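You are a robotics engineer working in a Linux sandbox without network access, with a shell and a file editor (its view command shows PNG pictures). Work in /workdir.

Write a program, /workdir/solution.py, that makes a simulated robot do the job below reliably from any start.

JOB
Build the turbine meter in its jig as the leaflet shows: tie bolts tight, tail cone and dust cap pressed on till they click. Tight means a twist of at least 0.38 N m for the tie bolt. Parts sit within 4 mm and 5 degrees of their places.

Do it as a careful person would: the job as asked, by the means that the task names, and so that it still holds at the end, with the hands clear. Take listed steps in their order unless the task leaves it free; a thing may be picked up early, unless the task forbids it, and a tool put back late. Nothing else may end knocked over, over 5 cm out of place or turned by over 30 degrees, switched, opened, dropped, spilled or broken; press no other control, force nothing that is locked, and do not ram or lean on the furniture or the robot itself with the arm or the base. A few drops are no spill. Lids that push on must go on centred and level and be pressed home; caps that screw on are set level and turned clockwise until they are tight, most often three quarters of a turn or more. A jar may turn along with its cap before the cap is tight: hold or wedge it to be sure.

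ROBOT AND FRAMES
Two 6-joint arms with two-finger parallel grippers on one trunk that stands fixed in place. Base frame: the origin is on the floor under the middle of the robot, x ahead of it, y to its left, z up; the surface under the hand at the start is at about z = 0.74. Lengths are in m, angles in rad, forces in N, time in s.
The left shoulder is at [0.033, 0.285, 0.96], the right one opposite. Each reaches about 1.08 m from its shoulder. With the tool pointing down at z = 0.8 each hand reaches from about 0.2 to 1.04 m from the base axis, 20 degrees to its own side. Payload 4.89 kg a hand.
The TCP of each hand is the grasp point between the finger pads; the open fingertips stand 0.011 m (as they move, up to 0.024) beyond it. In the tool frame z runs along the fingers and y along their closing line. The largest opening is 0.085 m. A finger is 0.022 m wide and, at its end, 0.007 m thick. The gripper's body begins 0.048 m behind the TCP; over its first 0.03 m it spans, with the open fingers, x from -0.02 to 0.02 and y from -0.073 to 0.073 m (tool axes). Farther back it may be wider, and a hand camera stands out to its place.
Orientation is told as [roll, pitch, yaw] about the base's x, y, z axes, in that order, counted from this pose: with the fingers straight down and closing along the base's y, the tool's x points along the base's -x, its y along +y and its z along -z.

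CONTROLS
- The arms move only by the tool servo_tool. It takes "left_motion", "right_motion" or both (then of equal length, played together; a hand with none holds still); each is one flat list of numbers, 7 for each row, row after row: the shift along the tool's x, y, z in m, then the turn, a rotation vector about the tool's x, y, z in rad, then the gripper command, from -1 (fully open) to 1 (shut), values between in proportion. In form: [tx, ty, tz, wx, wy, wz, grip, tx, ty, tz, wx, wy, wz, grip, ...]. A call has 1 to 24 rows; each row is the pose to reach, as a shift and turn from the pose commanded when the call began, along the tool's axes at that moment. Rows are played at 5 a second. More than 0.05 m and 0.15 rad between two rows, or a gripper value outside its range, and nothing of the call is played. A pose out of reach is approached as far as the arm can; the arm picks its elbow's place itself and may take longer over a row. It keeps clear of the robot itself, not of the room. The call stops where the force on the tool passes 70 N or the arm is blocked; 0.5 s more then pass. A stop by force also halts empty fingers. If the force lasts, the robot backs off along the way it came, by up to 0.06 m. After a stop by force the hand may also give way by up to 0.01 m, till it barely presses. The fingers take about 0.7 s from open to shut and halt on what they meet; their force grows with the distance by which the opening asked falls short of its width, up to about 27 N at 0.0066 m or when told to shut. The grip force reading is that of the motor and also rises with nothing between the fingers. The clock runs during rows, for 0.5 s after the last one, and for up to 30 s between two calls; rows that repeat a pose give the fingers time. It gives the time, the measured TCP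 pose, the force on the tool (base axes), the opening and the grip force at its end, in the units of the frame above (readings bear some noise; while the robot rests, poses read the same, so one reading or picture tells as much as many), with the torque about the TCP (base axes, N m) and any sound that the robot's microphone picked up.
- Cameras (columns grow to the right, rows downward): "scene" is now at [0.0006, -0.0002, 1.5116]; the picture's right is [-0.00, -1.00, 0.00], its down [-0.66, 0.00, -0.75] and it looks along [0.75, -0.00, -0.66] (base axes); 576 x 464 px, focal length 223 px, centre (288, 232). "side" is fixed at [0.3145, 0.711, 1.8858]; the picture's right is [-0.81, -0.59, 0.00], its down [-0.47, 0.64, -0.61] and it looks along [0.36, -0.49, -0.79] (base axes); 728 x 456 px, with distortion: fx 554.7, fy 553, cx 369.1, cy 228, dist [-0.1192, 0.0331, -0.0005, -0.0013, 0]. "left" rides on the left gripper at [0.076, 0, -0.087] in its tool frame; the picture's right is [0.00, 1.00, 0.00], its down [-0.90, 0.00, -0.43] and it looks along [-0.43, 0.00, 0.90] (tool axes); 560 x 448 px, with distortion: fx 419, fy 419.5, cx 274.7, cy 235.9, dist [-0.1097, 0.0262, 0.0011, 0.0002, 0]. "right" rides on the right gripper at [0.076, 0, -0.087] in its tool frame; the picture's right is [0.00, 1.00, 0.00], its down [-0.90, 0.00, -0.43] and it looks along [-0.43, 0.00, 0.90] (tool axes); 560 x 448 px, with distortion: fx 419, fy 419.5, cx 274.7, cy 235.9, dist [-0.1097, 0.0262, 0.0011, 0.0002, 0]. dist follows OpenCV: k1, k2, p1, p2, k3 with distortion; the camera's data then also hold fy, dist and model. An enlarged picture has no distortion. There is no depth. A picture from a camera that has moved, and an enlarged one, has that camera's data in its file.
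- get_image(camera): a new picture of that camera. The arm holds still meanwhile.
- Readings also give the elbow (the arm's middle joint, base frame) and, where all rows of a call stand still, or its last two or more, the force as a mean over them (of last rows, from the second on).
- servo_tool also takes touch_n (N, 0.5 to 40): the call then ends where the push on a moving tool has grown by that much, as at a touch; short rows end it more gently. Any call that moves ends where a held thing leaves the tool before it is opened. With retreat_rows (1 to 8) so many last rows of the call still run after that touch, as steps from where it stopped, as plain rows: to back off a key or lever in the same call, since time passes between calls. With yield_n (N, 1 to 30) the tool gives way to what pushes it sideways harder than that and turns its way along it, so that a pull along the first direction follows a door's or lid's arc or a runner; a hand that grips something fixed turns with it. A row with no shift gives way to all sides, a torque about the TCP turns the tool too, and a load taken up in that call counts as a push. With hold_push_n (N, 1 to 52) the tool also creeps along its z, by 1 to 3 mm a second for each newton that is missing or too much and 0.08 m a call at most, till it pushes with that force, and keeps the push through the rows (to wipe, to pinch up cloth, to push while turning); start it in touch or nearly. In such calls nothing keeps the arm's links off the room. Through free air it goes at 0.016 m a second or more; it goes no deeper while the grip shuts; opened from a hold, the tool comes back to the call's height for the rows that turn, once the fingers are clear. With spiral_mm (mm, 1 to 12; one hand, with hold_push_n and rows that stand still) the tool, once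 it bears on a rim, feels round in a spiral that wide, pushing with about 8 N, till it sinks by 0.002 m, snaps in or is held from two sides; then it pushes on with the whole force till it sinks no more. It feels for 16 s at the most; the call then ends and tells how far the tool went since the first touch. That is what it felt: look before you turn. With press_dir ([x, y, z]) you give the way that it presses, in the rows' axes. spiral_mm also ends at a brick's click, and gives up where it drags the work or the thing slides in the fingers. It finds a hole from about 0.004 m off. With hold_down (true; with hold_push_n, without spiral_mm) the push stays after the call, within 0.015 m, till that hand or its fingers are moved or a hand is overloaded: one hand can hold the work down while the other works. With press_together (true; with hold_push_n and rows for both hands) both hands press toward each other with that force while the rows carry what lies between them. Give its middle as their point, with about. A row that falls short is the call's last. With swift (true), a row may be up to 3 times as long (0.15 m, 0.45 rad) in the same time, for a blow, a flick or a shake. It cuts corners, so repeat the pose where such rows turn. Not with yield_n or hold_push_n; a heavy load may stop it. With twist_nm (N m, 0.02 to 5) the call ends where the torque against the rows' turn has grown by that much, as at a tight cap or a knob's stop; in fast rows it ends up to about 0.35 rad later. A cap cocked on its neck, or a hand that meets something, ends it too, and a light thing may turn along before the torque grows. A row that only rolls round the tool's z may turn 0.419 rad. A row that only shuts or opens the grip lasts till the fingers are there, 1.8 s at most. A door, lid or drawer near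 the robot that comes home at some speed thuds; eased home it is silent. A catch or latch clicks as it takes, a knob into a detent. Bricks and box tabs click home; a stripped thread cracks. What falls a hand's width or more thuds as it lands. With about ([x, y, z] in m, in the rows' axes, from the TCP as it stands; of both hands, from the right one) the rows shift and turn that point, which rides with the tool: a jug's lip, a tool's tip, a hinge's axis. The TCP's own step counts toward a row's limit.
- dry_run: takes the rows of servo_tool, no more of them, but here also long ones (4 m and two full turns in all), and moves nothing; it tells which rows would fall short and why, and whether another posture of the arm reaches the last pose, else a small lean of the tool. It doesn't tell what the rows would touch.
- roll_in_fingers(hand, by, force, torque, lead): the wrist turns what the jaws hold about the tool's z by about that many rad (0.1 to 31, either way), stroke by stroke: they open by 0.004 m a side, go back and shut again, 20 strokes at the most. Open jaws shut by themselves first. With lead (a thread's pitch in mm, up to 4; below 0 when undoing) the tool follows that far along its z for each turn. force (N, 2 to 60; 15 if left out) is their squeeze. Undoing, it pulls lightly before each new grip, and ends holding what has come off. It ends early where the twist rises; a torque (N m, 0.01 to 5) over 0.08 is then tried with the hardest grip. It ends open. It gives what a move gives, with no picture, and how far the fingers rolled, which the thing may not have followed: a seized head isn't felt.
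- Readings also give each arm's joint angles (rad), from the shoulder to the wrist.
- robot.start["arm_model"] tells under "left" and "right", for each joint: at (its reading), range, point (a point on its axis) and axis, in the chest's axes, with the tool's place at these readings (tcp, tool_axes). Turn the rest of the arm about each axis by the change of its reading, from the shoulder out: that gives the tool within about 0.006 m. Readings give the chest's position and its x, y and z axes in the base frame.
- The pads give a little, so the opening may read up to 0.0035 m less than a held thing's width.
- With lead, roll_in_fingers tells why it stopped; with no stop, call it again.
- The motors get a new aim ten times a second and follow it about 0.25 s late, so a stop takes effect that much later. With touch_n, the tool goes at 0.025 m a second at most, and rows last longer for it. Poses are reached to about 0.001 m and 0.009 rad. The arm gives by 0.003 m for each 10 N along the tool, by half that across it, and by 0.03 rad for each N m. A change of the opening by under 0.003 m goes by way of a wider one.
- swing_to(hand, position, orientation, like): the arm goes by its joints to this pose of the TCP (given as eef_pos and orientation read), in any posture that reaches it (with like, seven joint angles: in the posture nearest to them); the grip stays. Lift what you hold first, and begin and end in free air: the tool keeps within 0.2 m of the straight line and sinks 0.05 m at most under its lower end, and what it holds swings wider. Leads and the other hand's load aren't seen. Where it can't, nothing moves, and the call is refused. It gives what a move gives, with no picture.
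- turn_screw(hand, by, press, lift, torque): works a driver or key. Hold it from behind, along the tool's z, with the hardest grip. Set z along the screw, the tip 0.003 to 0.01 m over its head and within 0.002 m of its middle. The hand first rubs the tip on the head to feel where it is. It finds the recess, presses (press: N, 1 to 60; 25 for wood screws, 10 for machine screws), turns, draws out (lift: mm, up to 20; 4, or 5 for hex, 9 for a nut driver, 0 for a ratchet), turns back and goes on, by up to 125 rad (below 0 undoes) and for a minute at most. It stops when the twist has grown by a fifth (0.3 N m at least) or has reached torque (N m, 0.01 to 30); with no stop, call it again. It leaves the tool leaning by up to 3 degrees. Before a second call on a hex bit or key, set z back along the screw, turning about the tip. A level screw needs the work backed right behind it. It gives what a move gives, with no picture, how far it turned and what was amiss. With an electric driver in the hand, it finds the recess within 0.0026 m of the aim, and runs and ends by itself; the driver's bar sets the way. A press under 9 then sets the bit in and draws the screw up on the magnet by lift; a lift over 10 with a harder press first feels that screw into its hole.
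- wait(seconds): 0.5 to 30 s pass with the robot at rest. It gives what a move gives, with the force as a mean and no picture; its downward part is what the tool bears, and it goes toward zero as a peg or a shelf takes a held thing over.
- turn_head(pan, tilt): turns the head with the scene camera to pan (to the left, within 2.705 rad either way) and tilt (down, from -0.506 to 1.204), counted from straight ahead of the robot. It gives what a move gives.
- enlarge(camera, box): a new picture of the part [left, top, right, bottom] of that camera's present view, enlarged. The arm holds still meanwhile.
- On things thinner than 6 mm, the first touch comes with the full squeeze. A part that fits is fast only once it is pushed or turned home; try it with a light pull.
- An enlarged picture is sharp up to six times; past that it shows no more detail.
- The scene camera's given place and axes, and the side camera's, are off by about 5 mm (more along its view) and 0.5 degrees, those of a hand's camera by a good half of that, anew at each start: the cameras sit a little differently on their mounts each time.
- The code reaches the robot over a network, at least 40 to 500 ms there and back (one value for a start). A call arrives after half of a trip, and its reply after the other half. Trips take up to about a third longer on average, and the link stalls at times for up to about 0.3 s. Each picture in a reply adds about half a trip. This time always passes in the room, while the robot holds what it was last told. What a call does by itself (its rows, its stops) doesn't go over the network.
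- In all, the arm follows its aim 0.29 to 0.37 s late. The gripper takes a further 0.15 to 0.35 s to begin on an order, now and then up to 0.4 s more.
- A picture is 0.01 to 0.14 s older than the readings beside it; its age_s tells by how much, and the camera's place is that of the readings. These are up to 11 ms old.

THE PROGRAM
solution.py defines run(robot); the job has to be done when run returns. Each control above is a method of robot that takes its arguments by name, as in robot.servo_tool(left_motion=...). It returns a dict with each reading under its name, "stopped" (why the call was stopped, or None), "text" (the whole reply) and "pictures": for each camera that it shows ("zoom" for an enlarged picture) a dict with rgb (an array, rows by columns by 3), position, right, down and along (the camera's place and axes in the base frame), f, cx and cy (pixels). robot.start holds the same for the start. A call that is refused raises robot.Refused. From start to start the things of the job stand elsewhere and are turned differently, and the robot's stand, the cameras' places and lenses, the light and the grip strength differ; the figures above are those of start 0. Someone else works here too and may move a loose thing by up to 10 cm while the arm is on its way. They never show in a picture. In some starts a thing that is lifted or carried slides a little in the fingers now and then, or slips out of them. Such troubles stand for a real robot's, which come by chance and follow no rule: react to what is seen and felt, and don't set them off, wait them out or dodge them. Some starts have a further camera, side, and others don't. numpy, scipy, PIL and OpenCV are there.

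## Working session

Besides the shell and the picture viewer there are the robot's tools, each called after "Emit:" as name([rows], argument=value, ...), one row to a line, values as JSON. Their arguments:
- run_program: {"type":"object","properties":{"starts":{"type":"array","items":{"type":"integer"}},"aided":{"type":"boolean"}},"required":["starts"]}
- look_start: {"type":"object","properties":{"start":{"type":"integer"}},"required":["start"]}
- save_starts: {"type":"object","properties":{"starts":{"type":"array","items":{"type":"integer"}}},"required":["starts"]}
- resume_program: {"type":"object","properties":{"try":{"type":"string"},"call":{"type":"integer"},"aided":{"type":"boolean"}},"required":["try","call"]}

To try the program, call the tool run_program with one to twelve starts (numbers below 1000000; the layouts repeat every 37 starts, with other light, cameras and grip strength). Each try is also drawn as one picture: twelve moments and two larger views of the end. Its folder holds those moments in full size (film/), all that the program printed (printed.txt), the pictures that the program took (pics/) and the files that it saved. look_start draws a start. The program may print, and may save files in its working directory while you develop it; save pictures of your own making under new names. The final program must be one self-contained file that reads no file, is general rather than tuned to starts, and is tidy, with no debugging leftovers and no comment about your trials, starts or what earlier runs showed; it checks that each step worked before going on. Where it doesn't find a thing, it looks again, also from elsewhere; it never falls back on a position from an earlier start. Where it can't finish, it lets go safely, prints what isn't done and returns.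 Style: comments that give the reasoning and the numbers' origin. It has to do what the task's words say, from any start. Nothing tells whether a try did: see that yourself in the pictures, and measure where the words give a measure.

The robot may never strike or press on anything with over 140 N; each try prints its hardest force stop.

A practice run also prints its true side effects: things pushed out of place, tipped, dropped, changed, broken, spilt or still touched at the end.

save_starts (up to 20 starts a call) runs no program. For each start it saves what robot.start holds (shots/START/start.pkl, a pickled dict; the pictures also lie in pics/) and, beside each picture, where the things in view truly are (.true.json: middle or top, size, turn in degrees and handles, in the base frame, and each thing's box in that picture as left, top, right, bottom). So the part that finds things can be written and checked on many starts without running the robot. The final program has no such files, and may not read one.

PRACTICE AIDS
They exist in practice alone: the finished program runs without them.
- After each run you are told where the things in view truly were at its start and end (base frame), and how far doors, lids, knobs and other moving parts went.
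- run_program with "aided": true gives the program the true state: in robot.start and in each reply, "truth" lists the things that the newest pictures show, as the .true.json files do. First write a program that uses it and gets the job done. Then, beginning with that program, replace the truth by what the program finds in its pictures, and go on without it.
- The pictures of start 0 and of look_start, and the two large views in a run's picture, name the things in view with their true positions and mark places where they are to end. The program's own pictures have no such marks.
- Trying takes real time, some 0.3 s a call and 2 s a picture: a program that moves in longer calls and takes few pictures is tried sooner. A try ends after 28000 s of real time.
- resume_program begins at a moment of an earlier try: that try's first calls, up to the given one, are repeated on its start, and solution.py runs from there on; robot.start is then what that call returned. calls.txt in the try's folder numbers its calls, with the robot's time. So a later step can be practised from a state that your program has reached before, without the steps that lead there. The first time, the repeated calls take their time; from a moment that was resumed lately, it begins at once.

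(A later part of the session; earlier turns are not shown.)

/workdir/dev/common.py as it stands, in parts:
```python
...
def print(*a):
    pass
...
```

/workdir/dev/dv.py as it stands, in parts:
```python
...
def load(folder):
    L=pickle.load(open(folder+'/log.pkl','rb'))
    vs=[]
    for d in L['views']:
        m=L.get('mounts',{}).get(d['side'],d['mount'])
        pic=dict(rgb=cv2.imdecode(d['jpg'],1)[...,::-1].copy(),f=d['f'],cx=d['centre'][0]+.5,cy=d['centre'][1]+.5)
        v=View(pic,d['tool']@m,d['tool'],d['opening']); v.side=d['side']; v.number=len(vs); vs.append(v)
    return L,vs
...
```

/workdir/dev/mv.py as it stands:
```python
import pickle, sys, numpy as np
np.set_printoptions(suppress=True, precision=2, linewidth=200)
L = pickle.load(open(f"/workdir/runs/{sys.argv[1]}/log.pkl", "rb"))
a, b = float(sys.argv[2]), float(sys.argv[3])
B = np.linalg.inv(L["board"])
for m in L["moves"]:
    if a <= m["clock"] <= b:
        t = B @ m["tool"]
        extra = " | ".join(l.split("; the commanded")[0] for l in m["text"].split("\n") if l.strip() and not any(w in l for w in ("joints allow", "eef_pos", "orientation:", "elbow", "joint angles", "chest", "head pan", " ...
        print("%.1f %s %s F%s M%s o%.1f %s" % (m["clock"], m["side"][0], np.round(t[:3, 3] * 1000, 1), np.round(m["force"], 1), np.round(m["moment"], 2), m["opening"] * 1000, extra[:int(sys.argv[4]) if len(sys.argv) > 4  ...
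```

```bash
cd /workdir && sed -n '92,135p' /tmp/n9.txt | cut -c1-130; echo; sed -n '260,296p' /tmp/n4.txt | cut -c1-130; grep -h "heard" runs/017_start{2,4,9}/calls.txt | head
```

```text
 1402 run IN True 126.37 [-1.48 0.59 -4.79] [-0.60 3.10 2.60] 0.00
 1407 head bolt [0.01 -0.01 -0.38] (44.2 -1.9 136.1 l0.0 y-0)
 1419 set [-0.06 -0.14 -4.58]
 1427 run IN True 126.06 [-1.22 1.10 -4.74] [0.10 1.20 4.90] 0.00
 1432 head bolt [-0.07 -0.10 -0.41] (44.1 -2.0 135.7 l0.0 y-0)
 1445 set [0.16 0.30 -4.69]
 1448 pull -108.43 0.11 5.80 [-2.30 1.80 1.80] [-0.32 0.41 -4.76]
 1450 pull -111.43 0.33 5.80 [0.70 2.50 1.90] [-0.43 0.38 -4.75]
 1452 pull -114.43 0.37 5.80 [0.40 2.40 2.20] [-0.50 0.30 -4.76]
 1453 pull -117.43 0.47 6.40 [2.20 1.60 3.20] [-0.73 0.40 -4.77]
 1454 pull -120.43 0.59 6.40 [-2.00 2.40 4.00] [-0.56 0.56 -4.67]
 1456 ease -116.43 0.04 6.10
 1456 run IN True 24.43 [0.02 0.04 -4.75] [-1.90 1.60 4.90] 0.59
 1458 stroke right -87.00 126.00
 1460 head bolt [1.58 -1.24 -0.21] (-18.1 36.1 142.8 l0.0 y-0)
 1466 head bolt [1.60 -0.70 0.15] (-18.1 36.7 143.1 l0.0 y-0)
 1472 head bolt [0.95 -0.78 2.60] (-18.8 36.6 145.6 l0.0 y-0)
 1480 set [0.96 -0.86 11.52]
 1484 run out False 126.04 [0.06 1.95 10.87] [1.30 4.70 4.10] 0.00
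 1489 head bolt [0.74 -0.85 -3.16] (-18.0 35.7 142.4 l0.0 y-0)
 1495 head bolt [0.54 -0.12 -2.75] (-18.2 36.5 142.8 l0.0 y-0)
 1501 head bolt [-0.08 -0.18 0.02] (-18.8 36.4 145.6 l0.0 y-0)
 1514 hold hex key 0.84 [2.41 0.90 11.33] [0.00 -3.11 0.83] #139
 1519 hold hex key 0.87 [0.31 -0.25 0.05] [0.22 -0.16 0.17] #141
 1527 aim [-0.42 -0.06 0.04] None
 1529 push 6 [0.20 0.04 53.94] [-0.60 -0.10 -0.40] stopped in row 7 (right hand): the force on the tool changed by as much as was 
 1532 hold hex key 0.84 [-0.18 0.00 0.37] [0.04 0.03 0.02] #143
 1539 aim [0.19 -0.31 -0.67] None
 1550 push 6 [-0.04 -0.33 0.30] [-0.40 0.60 0.40] stopped in row 18 (right hand): the force on the tool changed by as much as was 
 1554 check hex key 0.79 [-1.29 -0.04 -0.01] 0.39 1.22 #145
 1554 plan hex key right 20.80 [0.05 -1.74] (884.4 -267.1 837.1 l30.0 y-89) (885.5 -267.0 837.1 l30.0 y-90)
 1557 locate hex key 0.73 (882.0 -274.5 748.6 l0.0 y86) 0.00 #146
 1557 plan hex key right 20.80 [0.04 -1.83] (882.5 -266.7 837.1 l30.0 y-94) (885.5 -267.0 837.1 l30.0 y-90)
 1560 locate hex key 0.87 (884.4 -274.7 748.6 l0.0 y90) 0.00 #147
 1568 down [0.25 -0.21 -0.21] None
 1570 grip 6.40 [1.00 -0.60 -0.60] 43.40
 1572 stroke right -87.00 126.00
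 1583 head bolt [2.20 0.11 -3.52] (-16.6 36.7 142.1 l0.0 y-0)
 1589 head bolt [-0.24 -0.15 -0.78] (-16.8 36.5 141.3 l0.0 y-0)
 1596 head bolt [0.36 0.38 0.75] (-16.2 37.1 142.8 l0.0 y-0)
 1605 set [0.07 -0.68 10.15]
 1610 run out False 126.08 [0.72 -0.81 10.10] [-0.10 0.50 3.10] 0.00
 1614 head bolt [-0.11 -0.04 -3.61] (-16.3 37.0 139.2 l0.0 y-0)
 1621 head bolt [-0.04 -0.36 1.76] (-16.4 36.7 141.0 l0.0 y-0)

 2273 stroke right -89.50 126.00
 2280 head bolt [-0.26 -0.12 -0.02] (42.5 -0.7 136.1 l0.0 y0)
 2289 set [-0.07 0.52 -0.43]
 2292 pull -118.40 0.27 5.90 [0.60 0.20 2.70] [0.04 0.73 -3.12]
 2294 pull -121.40 0.57 6.50 [0.30 -1.20 2.90] [-0.54 0.68 -3.16]
 2295 ease -117.40 0.17 5.70
 2296 ease -113.40 0.01 5.70
 2296 run IN True 23.90 [0.14 0.50 -4.23] [-0.90 1.90 0.20] 0.57
 2298 stroke right -87.00 126.00
 2300 head bolt [-0.41 -0.05 -0.20] (-21.9 36.9 136.2 l0.0 y0)
 2307 set [0.00 0.08 -0.42]
 2310 pull -102.89 0.32 5.70 [0.60 0.10 0.00] [-0.23 0.06 -3.64]
 2312 pull -105.89 0.55 6.40 [2.10 0.50 -0.10] [-1.07 0.15 -3.45]
 2313 ease -101.89 0.03 6.10
 2313 run IN True 14.89 [0.01 0.18 -3.65] [-1.10 0.70 0.10] 0.55
 2315 stroke right -422.00 186.00
 2317 head bolt [0.08 0.20 -0.55] (-22.2 -37.4 136.1 l0.0 y0)
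 2327 set [0.02 -0.01 -0.07]
 2331 pull -467.15 0.37 6.10 [0.10 -0.10 2.20] [-0.23 -0.17 -2.60]
 2332 pull -470.15 0.67 6.50 [1.00 0.80 2.00] [-0.88 -0.21 -2.41]
 2333 ease -466.15 0.04 6.10
 2333 run out True 44.15 [-0.13 -0.27 -2.30] [0.10 1.60 3.70] 0.67
 2344 hold hex key 0.78 [0.01 -0.46 0.12] [0.31 0.26 0.45] #221
 2349 aim [0.11 -0.31 -0.27] None
 2358 push 6 [-0.03 -0.83 5.52] [1.10 -1.00 -0.20] stopped in row 15 (right hand): the force on the tool changed by as much as was
 2363 hold hex key 0.76 [0.32 -0.01 -0.03] [0.11 -0.32 0.17] #223
 2369 aim [0.39 0.14 0.17] None
 2378 push 6 [0.09 -0.38 4.96] [-0.20 0.00 -0.90] stopped in row 15 (right hand): the force on the tool changed by as much as was 
 2383 hold hex key 0.81 [-0.11 0.20 -0.06] [-0.16 -0.26 -0.22] #225
 2388 aim [0.09 -0.20 0.52] None
 2398 push 6 [0.35 -0.70 0.42] [-0.60 -0.10 0.00] stopped in row 18 (right hand): the force on the tool changed by as much as was 
 2402 check hex key 0.82 [0.62 -0.43 -0.03] 0.45 0.04 #227
 2402 STEP fit the dust cap
 2402 plan dust cap right 59.80 [0.05 -0.13] (926.0 -173.9 772.1 l8.0 y-0) (834.7 4.3 921.1 l8.0 y15)
 2408 locate dust cap 0.90 (926.3 -174.3 747.7 l0.0 y-0) 0.32 #228
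 2408 TROUBLE the dust cap is not where it was seen
 2419 survey dust cap 0.60 (926.5 -173.8 747.7 l0.0 y-0)
```

```bash
cd /workdir && cat > dev/heard.py <<'EOF'
import pickle, sys
for s in sys.argv[2:]:
    L = pickle.load(open(f"/workdir/runs/{sys.argv[1]}_start{s}/log.pkl", "rb"))
    print(s, [(int(m["clock"]), l[:40]) for m in L["moves"] for l in m["text"].split("\n") if l.startswith("heard")])
EOF
python3 dev/heard.py 017 0 1 2 3 4 6 7 9 11; ls runs/017_start11; head -5 runs/017_start11/calls.txt; cat runs/017_start11/printed.txt | head
```

```text
0 [(340, 'heard: thud'), (496, 'heard: snap'), (1549, 'heard: thud, thud, thud')]
1 [(528, 'heard: snap'), (2401, 'heard: thud')]
2 [(449, 'heard: snap')]
3 [(408, 'heard: snap')]
4 [(469, 'heard: snap')]
6 [(508, 'heard: snap'), (992, 'heard: thud'), (1195, 'heard: thud'), (1541, 'heard: thud')]
7 [(634, 'heard: snap')]
9 [(550, 'heard: snap')]
11 [(483, 'heard: snap'), (2610, 'heard: snap')]
calls.txt
film
film.png
log.pkl
notes.txt
pics
printed.txt
solution.py
1 6.2 s servo_tool
2 10.2 s servo_tool
3 10.5 s enlarge
4 13.8 s servo_tool
5 14.1 s enlarge
done 2673
```

```bash
cd /workdir && for s in 0 1 2 3 4 7 9 11; do echo -n "$s: "; grep " pull \| ease \| run " runs/017_start$s/notes.txt | awk '$2=="pull"{p=p" "$4; last=$3} $2=="ease"{e=e" "$4} $2=="run"{if(p!="")print "   t="$1, "pull"p, "| ease"e, "| a", last; p="";e=""}'; done
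```

```text
0:    t=1484 pull 0.11 0.35 0.44 0.50 | ease 0.02 | a -522.20
1:    t=1764 pull 0.12 0.29 0.36 0.49 | ease 0.12 0.02 | a -121.52
   t=2375 pull 0.09 0.33 0.38 0.43 0.54 | ease 0.02 | a -179.71
2:    t=1401 pull 0.11 0.32 0.38 0.46 0.52 | ease 0.09 0.01 | a -554.23
   t=1802 pull 0.14 0.31 0.44 0.50 | ease 0.04 | a -160.31
   t=2132 pull 0.02 0.34 0.38 0.42 0.46 0.52 | ease 0.27 0.01 | a -151.35
   t=2155 pull 0.30 0.59 | ease 0.16 0.00 | a -496.28
   t=2178 pull 0.28 0.57 | ease 0.22 0.03 | a -465.44
   t=2198 pull 0.31 0.51 | ease 0.08 | a -93.93
3:    t=1316 pull 0.17 0.30 0.36 0.40 0.44 0.51 | ease 0.38 0.20 0.01 | a -212.83
   t=1626 pull 0.05 0.21 0.27 0.36 0.36 0.41 0.40 0.42 0.47 | ease 0.31 0.30 0.26 0.08 | a -324.91
4:    t=1362 pull 0.07 0.31 0.39 0.44 0.50 | ease 0.14 0.05 | a -177.25
   t=1864 pull 0.06 0.23 0.24 0.37 0.51 | ease 0.17 0.02 | a -161.02
   t=2271 pull 0.15 0.33 0.41 0.47 0.59 | ease 0.02 | a -585.18
   t=2296 pull 0.27 0.57 | ease 0.17 0.01 | a -121.40
   t=2313 pull 0.32 0.55 | ease 0.03 | a -105.89
   t=2333 pull 0.37 0.67 | ease 0.04 | a -470.15
7:    t=1547 pull 0.15 0.33 0.42 | ease 0.05 | a -578.94
   t=1943 pull 0.04 0.27 0.34 | ease 0.02 | a -248.12
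   t=1968 pull 0.31 0.44 0.49 | ease 0.03 | a -74.31
9:    t=1456 pull 0.11 0.33 0.37 0.47 0.59 | ease 0.04 | a -120.43
11:    t=1623 pull 0.07 0.31 0.38 0.42 0.46 0.54 | ease 0.11 0.01 | a -226.53
   t=2019 pull 0.08 0.26 0.35 0.39 0.42 0.52 | ease 0.22 0.00 | a -71.07
   t=2515 pull 0.25 0.33 0.42 0.49 | ease 0.01 | a -148.80
```

```bash
cd /workdir && sed -n '296,303p;330,355p' /tmp/n4.txt | cut -c1-150; python3 dev/mv.py 017_start4 2688 2720 70; python3 dev/mv.py 017_start6 1850 1880 70
```

```text
 2419 survey dust cap 0.60 (926.5 -173.8 747.7 l0.0 y-0)
 2438 examine dust cap 0.61 (926.0 -174.1 761.3 l0.2 y172) (926.5 -173.8 747.7 l0.0 y-0) #237
 2438 examine2 dust cap #238
 2451 examine dust cap 0.62 (926.1 -174.1 761.4 l0.5 y172) (926.0 -174.1 761.3 l0.2 y172) #239
 2451 examine2 dust cap #240
 2465 examine dust cap 0.58 (926.0 -174.0 747.8 l1.3 y-0) (926.1 -174.1 761.4 l0.5 y172) #241
 2465 examine2 dust cap #242
 2465 TROUBLE no grasp suits the dust cap
 2641 spiral 20.60 [-0.20 4.00 8.90] the left tool went since the first touch: [0.0012, -0.0012, 0.0001]
 2643 hold dust cap 0.88 [-0.52 -0.28 -0.35] [0.01 0.19 0.37] #251
 2647 aim [0.69 -0.25 6.43] stopped in row 3 (left hand): the force on the tool changed by as much as was asked; the commanded pose now lies on the ro
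 2648 push 6 [0.79 0.05 20.43] [-0.30 -0.70 2.40] stopped in row 4 (left hand): the force on the tool changed by as much as was asked
 2666 spiral 20.48 [3.10 1.80 7.50] the left tool went since the first touch: [-0.0002, -0.0021, 0.0002]
 2668 hold dust cap 0.89 [0.11 -0.64 0.06] [-0.00 -0.11 -0.10] #252
 2671 aim [0.37 -0.03 6.49] stopped in row 3 (left hand): the force on the tool changed by as much as was asked; the commanded pose now lies on the ro
 2673 push 6 [0.47 0.17 20.49] [0.20 -0.40 2.40] stopped in row 4 (left hand): the force on the tool changed by as much as was asked
 2690 spiral 20.54 [-3.10 1.20 7.50] the left tool went since the first touch: [0.0021, 0.0001, 0.0]
 2692 TROUBLE the dust cap doesn't go home
 2696 TROUBLE the left arm was stopped on its way: stopped in row 12 (left hand): the force on the tool passed its limit at 96 N (the readings are fro
 2700 TROUBLE the left arm was stopped on its way: stopped in row 12 (left hand): the force on the tool passed its limit at 84 N (the readings are fro
 2702 TROUBLE the left arm was stopped on its way: stopped in row 4 (left hand): the force on the tool passed its limit at 94 N (the readings are from
 2728 examine dust cap 0.73 (868.3 -116.8 761.9 l0.4 y-180) (869.7 -110.4 747.7 l0.0 y0) #253
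 2728 examine2 dust cap #254
 2742 examine dust cap 0.65 (868.4 -116.9 762.0 l1.0 y180) (868.3 -116.8 761.9 l0.4 y-180) #255
 2742 examine2 dust cap #256
 2755 examine dust cap 0.66 (868.4 -116.8 762.0 l0.8 y180) (868.4 -116.9 762.0 l1.0 y180) #257
 2755 examine2 dust cap #258
 2755 TROUBLE no grasp suits the dust cap
 2755 plan dust cap right 59.80 [0.11 -0.23] (856.4 -116.3 772.3 l44.8 y-3) (764.7 -120.1 781.1 l51.2 y-4)
 2790 locate dust cap 0.92 (868.2 -117.0 761.8 l0.2 y180) 0.00 #259
 2795 down [-4.38 -0.24 -4.81] stopped in row 6 (right hand): the force on the tool changed by as much as was asked; the commanded pose now lies on th
 2795 grip 60.80 [-1.30 0.00 0.40] 0.00
 2798 TROUBLE the fingers didn't get the dust cap
 2802 END ^^^^^^^^^^^ |   File "solution.py", line 1441, in <genexpr> |     if part.frame is not None or any(self.examine(part, each) for each in part
2690.4 l [  7.   17.1 188.2] F[-3.1  1.2  7.5] M[-0.08  0.14 -0.1 ] o44.8 the left tool went since the first touch: [0.0021, 0.0001, 0.0]
2691.9 l [  7.4  16.1 194.6] F[0.3 0.1 0.9] M[-0.01  0.04 -0.02] o44.8 
2693.0 l [  7.4  16.1 194.6] F[-0.1  0.   0.3] M[ 0.   -0.01 -0.01] o44.8 
2695.9 l [ -78.3 -117.8  109.3] F[-3.8 -2.7  5.7] M[ 0.35 -0.33  0.12] o44.8 stops so far: 1, the hardest at 96 N | stopped in row 12 (left hand): 
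2697.0 l [ -77.4 -118.3  109.9] F[-1.8 -3.1  4.9] M[ 0.42 -0.34  0.04] o44.8 stops so far: 1, the hardest at 96 N
2700.0 l [  35.6 -113.6  121.2] F[ 0.3 -1.5  6.1] M[ 0.62 -0.18  0.09] o44.8 stops so far: 2, the hardest at 96 N | stopped in row 12 (left hand): 
2701.1 l [  35.2 -115.   121.9] F[-0.8  0.   6.7] M[ 0.73 -0.13  0.31] o44.8 stops so far: 2, the hardest at 96 N
2702.4 l [  37.7 -112.6  108.8] F[-1.1 -1.6  6. ] M[ 0.56 -0.06  0.07] o44.8 stops so far: 3, the hardest at 96 N | stopped in row 4 (left hand): t
2703.5 l [  39.  -113.3  109.1] F[-1.8  1.2  7.9] M[ 0.66 -0.12  0.16] o44.8 stops so far: 3, the hardest at 96 N
2705.1 l [  33.  -117.1   36.6] F[ 5.8 -4.3 10.1] M[ 1.65  0.73 -0.57] o44.8 stops so far: 3, the hardest at 96 N
2706.3 l [  32.8 -116.4   33.5] F[ 2.1 -1.5  2. ] M[ 0.18  0.22 -0.12] o44.8 stops so far: 3, the hardest at 96 N | stopped in row 3 (left hand): t
2707.6 l [  32.3 -116.5   33.2] F[ 1.7 -3.   0.7] M[ 0.32  0.23 -0.19] o59.5 stops so far: 3, the hardest at 96 N
2709.7 l [  33.4 -116.1  100.3] F[ 0.3 -0.1  0.3] M[-0.01  0.03  0.01] o59.5 stops so far: 3, the hardest at 96 N
2715.3 l [-389.   393.8  399.7] F[ 0.4 -0.6  0.9] M[0.   0.02 0.  ] o59.5 stops so far: 3, the hardest at 96 N
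2716.2 l [-385.3  394.9  402.4] F[ 0.4 -0.1 -0.2] M[ 0.03  0.01 -0.01] o59.5 stops so far: 3, the hardest at 96 N
2717.6 l [-385.4  394.8  402.5] F[0.4 0.2 0.2] M[ 0.03 -0.04 -0.03] o85.0 stops so far: 3, the hardest at 96 N
1851.7 l [  4.7  14.6 177.8] F[1.7 2.9 8.6] M[ 0.06  0.01 -0.01] o44.7 the left tool went since the first touch: [0.0013, -0.0016, 0.0001]
1853.8 l [  1.3  13.9 195.1] F[-0.2  0.3  0.7] M[0.03 0.   0.03] o44.7 
1855.1 l [  1.3  13.9 195. ] F[-0.3  0.1  0.9] M[-0.02  0.03  0.  ] o44.7 
1858.1 l [  36.2 -118.7  109.7] F[ 4.7 -4.6  2.6] M[ 0.49  0.14 -0.53] o44.7 stops so far: 1, the hardest at 70 N | stopped in row 11 (left hand): 
1859.4 l [  36.3 -119.8  110.5] F[ 0.3 -0.7  0.4] M[ 0.08  0.   -0.05] o44.7 stops so far: 1, the hardest at 70 N
1861.2 l [  39.8 -124.5   63.2] F[ 0.5 -0.3  1.4] M[ 0.16 -0.02 -0.07] o45.7 stops so far: 2, the hardest at 146 N | stopped in row 4 (left hand): 
1862.5 l [  41.  -123.8   65.7] F[-0.6 -0.7  0. ] M[ 0.01 -0.01  0.02] o45.7 stops so far: 2, the hardest at 146 N
1864.2 l [  36.2 -113.7   36.6] F[ 2.8 -0.4  2.8] M[ 0.45  0.32 -0.36] o45.7 stops so far: 2, the hardest at 146 N
1865.7 l [  35.9 -115.    32.8] F[ 1.4 -2.  -0.2] M[ 0.14  0.17 -0.21] o45.7 stops so far: 2, the hardest at 146 N | stopped in row 3 (left hand): 
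1867.3 l [  36.5 -115.3   33.9] F[ 2.6 -2.4 -1. ] M[ 0.11  0.11 -0.16] o59.6 stops so far: 2, the hardest at 146 N
1869.7 l [  35.9 -115.3   99.3] F[-0.3 -0.5  0. ] M[0.02 0.   0.02] o59.6 stops so far: 2, the hardest at 146 N
1875.7 l [-346.   442.5  395.3] F[-0.5  0.6 -0.3] M[ 0.   -0.02  0.  ] o59.6 stops so far: 2, the hardest at 146 N
1877.1 l [-334.8  445.5  401.9] F[ 0.3 -1.1 -0.4] M[-0.03  0.02  0.01] o59.6 stops so far: 2, the hardest at 146 N
1878.7 l [-334.8  445.6  401.8] F[-1.3 -1.1 -0.4] M[0.   0.01 0.01] o85.0 stops so far: 2, the hardest at 146 N
```

```bash
cd /workdir && cat src/f_bench.py
```

```text
# --------------------------------------------------------------------------
# The bench: where things are, and safe moves among them
# --------------------------------------------------------------------------

FOUND = 0.36  # true finds rate 0.4 to 0.8 in a survey, chance ones up to 0.35
MATCHED = 0.55  # a close fit matches 0.65 to 1 of a true outline, and under 0.5 of a false one
PRESENT = 0.4  # enough where the pose is known beforehand: a bare place matches under 0.3


class Bench:
    def __init__(self, robot):
        self.robot = robot
        self.arms = [Arm(robot, side) for side in ("left", "right")]
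        self.workers = []  # the arms that reach the jig
        self.board = pose((0, 0, BOARD_TOP))
        self.pegs, self.sleeves, self.rails = [], [], []
        self.stack = []  # the jig with its base, and all that is fitted
        self.loose = scattered_parts()
        self.surveys = 0

    def things(self, *without):
        return [thing for thing in self.pegs + self.sleeves + self.rails + self.stack + self.loose
                if thing not in without and thing.frame is not None]

    def near(self, frame, *without):
        """The things that could hide, or be in the way of, one at this pose."""
        return [thing for thing in self.things(*without)
                if apart(thing.frame, frame) < 0.08 + thing.shape.extent / 2]

    def obstacles(self, point, *without):
        """The points of all things that a hand working at point could meet."""
        cloud = np.vstack([thing.cloud for thing in self.things(*without)]
                          + [carry(self.board, LEAFLET)])
        # Seen from above, the hand's body ends 0.1 m from the TCP; leaning adds to that.
        return cloud[np.hypot(*(cloud - point)[:, :2].T) < 0.17 + 1.2 * (cloud[:, 2] - point[2])]

    def other(self, arm):
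        return next(each for each in self.arms if each is not arm)

    def nearest(self, point):
        return min(self.workers, key=lambda arm: np.linalg.norm(point - arm.shoulder))

    # ---- moving

    def travel(self, arm, goal, opening=None, below=0.025):
        """Goes to goal by way of a height that clears everything on the bench.

        below: how far the fingers or their load hang under the TCP.
        """
        self.park(self.other(arm))
        self.cross(arm, goal, opening, below)

    def park(self, arm):
        if apart(arm.aim, arm.park) > 0.01:
            self.cross(arm, arm.park, None, 0.025)

    def cross(self, arm, goal, opening, below):
        # An empty hand stays over the bolts and the finished meter (165 mm). A loaded one keeps
        # just over the loose parts (60 mm) where it can, so that what slips doesn't fall far.
        floor = self.board[2, 3] + (0.165 if arm.asked else 0.06)
        cloud = np.vstack([thing.cloud[::5] for thing in self.things()] + [self.board[:3, 3]])

        def raised(tool):
            # The hand's body ends 0.1 m from the TCP, and beyond that even a flat wrist rises.
            aside = np.maximum(np.hypot(*(cloud - tool[:3, 3])[:, :2].T) - 0.1, 0)
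            height = max(floor, (cloud[:, 2] - aside / 2).max()) + 0.015 + below
            tool = shifted(tool, UP * max(height - tool[2, 3], 0))
            leaned = arm.leaned(tool)
            return tool if leaned is None else leaned

        path = [arm.aim]
        if apart(arm.aim, goal) > 0.015 or angle_between(arm.aim, goal) > 0.2:
            path += arm.line(arm.aim, raised(arm.aim), 0.04, 0.13)
            for tool in arm.line(path[-1], raised(goal), 0.035, 0.12):
                path += arm.line(path[-1], raised(tool), 0.048, 0.145)
        stopped = arm.play(path[1:] + arm.line(path[-1], goal, 0.03, 0.12) + [goal], opening)
        if stopped:
            raise Trouble(f"the {arm.side} arm was stopped on its way: {stopped.split(';')[0]}")

    def sight(self, arm, point, yaw, pitch, distance):
        """Takes the hand to where its camera looks at point, and says whether it could."""
        cloud = self.obstacles(point)
        for farther in np.arange(0, 0.2, 0.04):
            goal = arm.leaned(arm.viewing(point, tool_axes(yaw, pitch), distance + farther), point)
            if goal is not None and clearance(goal, OPEN, cloud, 0.03) > 0.025:
                self.travel(arm, goal, OPEN)
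                return True
        return False

    # ---- the jig

    def find_jig(self):
        picture = self.robot.start["pictures"]["scene"]
        for pan in (0, -0.6, 0.6, 0):
            self.board = find_board(View(picture))
            self.workers = [arm for arm in self.arms
                            if np.hypot(*(self.board[:3, 3] - arm.shoulder)[:2]) < 0.97]
            if self.workers and self.measure_jig():
                return self.furnish()
            for arm in self.arms:
                self.park(arm)
            self.robot.turn_head(pan=pan, tilt=0.75)
            picture = self.robot.get_image(camera="scene")["pictures"]["scene"]
        raise Stuck("the jig can't be found")

    def measure_jig(self):
        """Measures the jig and calibrates the hand cameras on it. Says whether the views agree."""
        arm, jig = self.workers[0], self.board[:3, 3]
        if not self.sight(arm, jig, arm.heading(jig), 0, 0.3):
            return False
        view = arm.look(jig, 0.22)
        frame = view.slide(BASE, self.board, 0.04, grain=1 * MM)[1]
        match, frame = refine([view], BASE, best_yaw(view, BASE, frame, 18 * DEG)[1], STANDING)
        note("jig", match)
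        if match < PRESENT:
            return False
        self.board, jig = frame, frame[:3, 3]
        sights = [(arm, arm.look(jig, 0.15)) for arm in self.workers
                  for yaw, pitch, far in ((0, -20, 0.24), (80, 0, 0.23), (0, 20, 0.27), (-80, 0, 0.23))
                  if self.sight(arm, jig, arm.heading(jig) + yaw * DEG, pitch * DEG, far)]
        matches, self.board = calibrate(sights, self.board)
        note("calibrated", matches, self.board)
        return np.median(matches) > PRESENT

    def furnish(self):
        """Enters what has its place on the board."""
        self.stack = [Thing(JIG_PINS, self.board), Thing(BASE, self.board)]
        self.pegs, self.sleeves, self.rails = (
            [Thing(shape, self.board @ pose(place)) for place in places]
            for shape, places in ((PEG, PEGS), (SLEEVE, SLEEVES), (RAIL, RAILS)))
        self.loose += laid_out_parts(self.board)

    # ---- the parts

    def survey(self):
        """Pictures the whole field and finds the standing parts. Each survey stands elsewhere."""
        yaw, pitch, distance = ((0, 0, 0.6), (50, -12, 0.5), (-50, -12, 0.5))[self.surveys % 3]
        self.surveys += 1
        views = []
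        for side in (-1, 1):
            spot = carry(self.board, (0.11 if yaw == 0 else 0.02, 0.24 * side, 0))
            arm = self.nearest(spot)
            if self.sight(arm, spot, yaw_of(self.board) + yaw * side * DEG, pitch * DEG, distance):
                views += [arm.look(carry(self.board, (x, y * side, 0)), 0.27)
                          for x in (-0.075, 0.11) for y in (0.125, 0.4)]
        # A part keeps its place if a picture shows it there, or if none has a clear view of it.
        for part in self.loose:
            if part.frame is not None and not part.propped:
                matches = [view.slide(part.shape, part.frame, 3 * MM)[0] for view in views
                           if view.shows(part.cloud).all()]
                if max(matches, default=1) < FOUND:
                    note("gone", part.name, matches)
                    part.frame = None
        for thing, view in itertools.product(self.things(), views):
            view.explain(thing.cloud)
        for part in self.loose:
            if views and part.frame is None and part.shape not in RODS:
                merit, frame = search(part, views, self.board)
                note("survey", part.name, merit, frame)
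                if merit > FOUND:
                    part.frame = frame
                    for view in views:
                        view.explain(part.cloud)
        return views

    def find(self, part):
        """Makes sure that the part's pose is known."""
        def misses(frame):
            return sum(apart(frame, miss) < 0.02 for miss in part.misses)

        if part.frame is not None or any(self.examine(part, each) for each in part.haunts):
            return
        for _ in range(3):
            views = self.survey()
            if part.frame is not None and not misses(part.frame):
                return
            guesses = [pose(spot - part.shape.middle + UP * min(part.shape.radius, 0.015))
                       for spot in strays(views, self.board)[:8]]
            guesses.sort(key=lambda guess: misses(guess) // 2)
            if part.frame is not None:
                guesses.insert(0, part.frame)
            if any(self.examine(part, guess) for guess in guesses[:4]):
                return
        raise Stuck(f"the {part.name} can't be found")

    def examine(self, part, guess):
        """Looks from two sides for the part, however it lies, and says whether it is near guess.

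        A true find rates 0.5 to 0.9, a false one mostly under 0.25. While there is doubt, it
        looks again from other sides.
        """
        part.frame, part.propped = None, False
        doubt, frame, finds = 0.02 + part.shape.extent / 3, guess, []
        for yaws in ((-70, 70), (-20, 110), (20, -110)):
            point = part.middle(frame)
            arm = self.nearest(point)
            views = [arm.look(point, 2 * (part.shape.extent + doubt)) for yaw in yaws
                     if self.sight(arm, point, arm.heading(point) + yaw * DEG, 0, 0.33)]
            if len(views) == 2:
                note("#", before := frame)
                merit, frame = recognise(part, views, frame, doubt, self.near(frame), self.board)
                note("examine", part.name, merit, frame, before, view=views[0], shape=part.shape, fit=frame, guess=before)
                note("examine2", part.name, view=views[1], shape=part.shape, fit=frame)
                finds.append((merit, frame))
                if not 0.25 < merit < 0.75:
                    break
        if finds and (finds[-1][0] > 0.75 or np.mean([merit for merit, _ in finds]) > 0.5):
            part.frame, part.propped = best_of(finds)[1], True
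        else:
            part.misses.append(guess)
        return part.propped

    def close_view(self, arm, part, frame, margin):
        """An enlarged picture of the part at this pose."""
        size = 2 * part.shape.span + part.shape.height * (0.5 + np.sin(lean_of(frame)) / 2)
        view = arm.look(part.middle(frame), size + margin)
        view.screens = self.near(frame, part)
        return view

    def locate(self, arm, part):
        """Measures the part's pose in a close picture, and says whether it is there."""
        shape, known = part.shape, part.frame
        view = self.close_view(arm, part, known, 0.025)
        if part.propped:
            match, frame = fit_propped(view, shape, known)
        else:
            match, frame = fit_resting(view, shape, known, self.board)
        note("locate", part.name, match, frame, part.discord(view, frame), view=view, shape=shape, fit=frame)
        if match < (PRESENT if part.propped else MATCHED) or part.discord(view, frame) > 0.1:
            part.misses.append(known)
            part.frame, part.propped = None, False
            return False
        part.frame = unspun(shape, frame, known)
        return True

    def broadside(self, arm, tool):
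        """How squarely the idle hand sees the plane of this hand's pads: 0 is edge on, 1 face on."""
        return abs(tool[:3, 1] @ unit((self.other(arm).park - tool)[:3, 3]))

    def side_view(self, arm, point, size, mark):
        """A picture of what the arm holds at point, taken by the idle hand from its parking place.

        That far off, the camera's aim errs by some mm. The mark, whose place is known, sets it right.
        """
        other = self.other(arm)
        x, y, z = point - other.park[:3, 3]
        pitch = min(np.arctan2(np.hypot(x, y), -z) - 25 * DEG, 40 * DEG)
        goal = pose(other.park[:3, 3], tool_axes(np.arctan2(y, x), pitch))
        if angle_between(other.aim, goal) > 0.15 or other.asked < OPEN:
            other.move(goal, OPEN)
        top = carry(mark.frame, UP * mark.shape.height)
        view = other.look((point + top) / 2, size + np.linalg.norm(point - top) / 2)
        view.hands.append((arm.tool, hand_boxes(arm.opening)))
        return self.marked(view, mark, 0.012)

    def marked(self, view, mark, doubt):
        """The view, set right by the mark."""
        view.screens = self.near(mark.frame, mark)
        rectify(view, mark.shape, mark.frame, doubt)
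        view.screens.append(mark)
        return view


# --------------------------------------------------------------------------
# Choosing grasps
# --------------------------------------------------------------------------

HOVER = 65 * MM  # the hand looks from this far before its grasp; a bolt is then out of its sleeve
ABOVE = 20 * MM  # a part is measured in the fingers this far over where it enters
RETREAT = 40 * MM  # the hand looks at its work from this far back
EXACT, ROUGH = 3 * MM, 10 * MM  # how near its seat a part must end: in the meter, and elsewhere

# Where a part is to go. seats: its poses there, which differ only by a turn about the axis.
# entry: how far over its seat it first meets anything. drop: how far over its seat it may be
# let go, where the fingers can't follow it. host: the cloud of what it goes on; others: of the
# rest that stands near. mark: the thing that it meets first. arms: those that may take it there.
Goal = collections.namedtuple("Goal", "seats slack entry drop host others mark arms")
# hold: the tool's pose in the part's frame. seat: the goal's pose that suits this hold.
Grasp = collections.namedtuple("Grasp", "arm hold opening seat")


def passage(tool, way, opening, cloud):
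    """The hand's least clearance at this pose and on its way from there."""
    return min(clearance(shifted(tool, share * way), opening, cloud) for share in (0, 0.25, 0.5, 1))


def way_in(hold):
    """From where the hand comes (part's frame): along the axis, or along well slanted fingers."""
    return UP if hold[2, 2] < -np.cos(42 * DEG) else -hold[:3, 2]


def way_to(part, hold):
    """From where the hand comes to the part where it lies (part's frame)."""
    return way_in(hold) if lean_of(part.frame) < 45 * DEG else -hold[:3, 2]


def rising(frame):
    """The direction in which a part comes off its seat."""
    return frame[:3, 2] if lean_of(frame) < 5 * DEG else UP


class Planner(Bench):
    def goal(self, part, seats, host, drop=0.0, slack=EXACT):
        """Describes a place for the part on or in the host things."""
        place = seats[0][:3, 3]
        entry, mark, near = 0.0, self.sleeves[1], [np.zeros((0, 3))]
        for thing in host:
            cloud = thing.cloud - place
            top = cloud[np.hypot(*cloud[:, :2].T) < part.shape.radius + 5 * MM, 2].max(initial=0)
            if top > entry:
                entry, mark = top, thing
            near.append(thing.cloud[cloud[:, 2] > -0.02])
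        others = self.obstacles(place, part, *host)
        return Goal(seats, slack, entry, drop, np.vstack(near), others, mark, self.workers)

    def free_spots(self, part):
        """Places on the board with the most room round them, the nearer to the jig the better."""
        spots = carry(self.board, block((-85, -300, 0), (115, 300, 0), 50)[::2])
        cloud = np.vstack([thing.cloud for thing in self.things(part)])[::7]
        merits = [min(np.hypot(*(cloud - spot)[:, :2].T).min(), 0.08)
                  - np.linalg.norm(spot - self.board[:3, 3]) / 30 for spot in spots]
        return [pose(spots[k]) for k in np.argsort(merits)[::-1][:6]]

    def holds(self, part, stances, arms):
        """The grasps that reach the part where it lies: (cost, arm, hold), the cheapest first."""
        found = []
        higher = UP if lean_of(part.frame) < 45 * DEG else part.frame[2, :3]
        for cost, hold in stances:
            lack = max(-headroom(inverse(self.board) @ part.frame @ hold, part.width), 0)
            hold = shifted(hold, higher * lack / (higher @ part.frame[2, :3]))
            bite, way = part.bite(hold), part.frame[:3, :3] @ way_to(part, hold) * HOVER
            if bite > 2.3 * MM:
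                cost += (2 * max(lack, 1 * MM) / bite) ** 2
                found += [(cost + arm.strain(part.frame @ hold, way), arm, hold) for arm in arms]
        return sorted((each for each in found if each[0] < np.inf), key=lambda each: each[0])

    def best_seat(self, arm, part, hold, goal):
        """The easiest of the goal's poses at which the hand has room, with its cost."""
        lift, opening, seats = UP * (goal.entry + ABOVE), part.width + 8 * MM, goal.seats
        costs = np.array([arm.strain(seat @ hold, lift) for seat in seats])
        if part.shape in RODS:
            costs += [4 * max(0.6 - self.broadside(arm, seat @ hold), 0) ** 2 for seat in seats]
        for k in np.argsort(costs)[:np.isfinite(costs).sum()]:
            tool = shifted(seats[k], UP * goal.drop) @ hold
            ways = lift, self.way_off(seats[k], hold)
            if headroom(inverse(self.board) @ tool, opening) > -0.5 * MM and all(
                    passage(tool, way, opening, cloud) > room for way in ways
                    for cloud, room in ((goal.host, 0.3 * MM), (goal.others, 4 * MM))):
                return costs[k], seats[k]
        return np.inf, None

    @staticmethod
    def way_off(seat, hold):
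        return seat[:3, :3] @ way_in(hold) * RETREAT

    def plan(self, part, goal, stances=None):
        """The Grasp that suits both the part's place and the goal, or None."""
        cloud = self.obstacles(part.middle(), part)
        least, best = np.inf, None
        for cost, arm, hold in self.holds(part, stances or part.stances(), goal.arms):
            if cost + 0.3 > least:
                break
            way = way_to(part, hold) * HOVER
            if passage(hold, way, part.width + 4 * MM, part.shape.cloud) < 1.5 * MM:
                continue
            # Open by 7 mm a side, or by 3 mm where room is short; 12 mm of room is plenty.
            tool, way = part.frame @ hold, part.frame[:3, :3] @ way
            crowding, opening = min(
                (extra + 12 * MM / max(passage(tool, way, opening, cloud), 1e-6) - 1, opening)
                for extra, opening in ((0, part.width + 14 * MM), (1.5, part.width + 6 * MM)))
            if crowding < 12 and cost + crowding < least:
                strain, seat = self.best_seat(arm, part, hold, goal)
                if cost + crowding + strain < least:
                    least, best = cost + crowding + strain, Grasp(arm, hold, opening, seat)
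        return best
```

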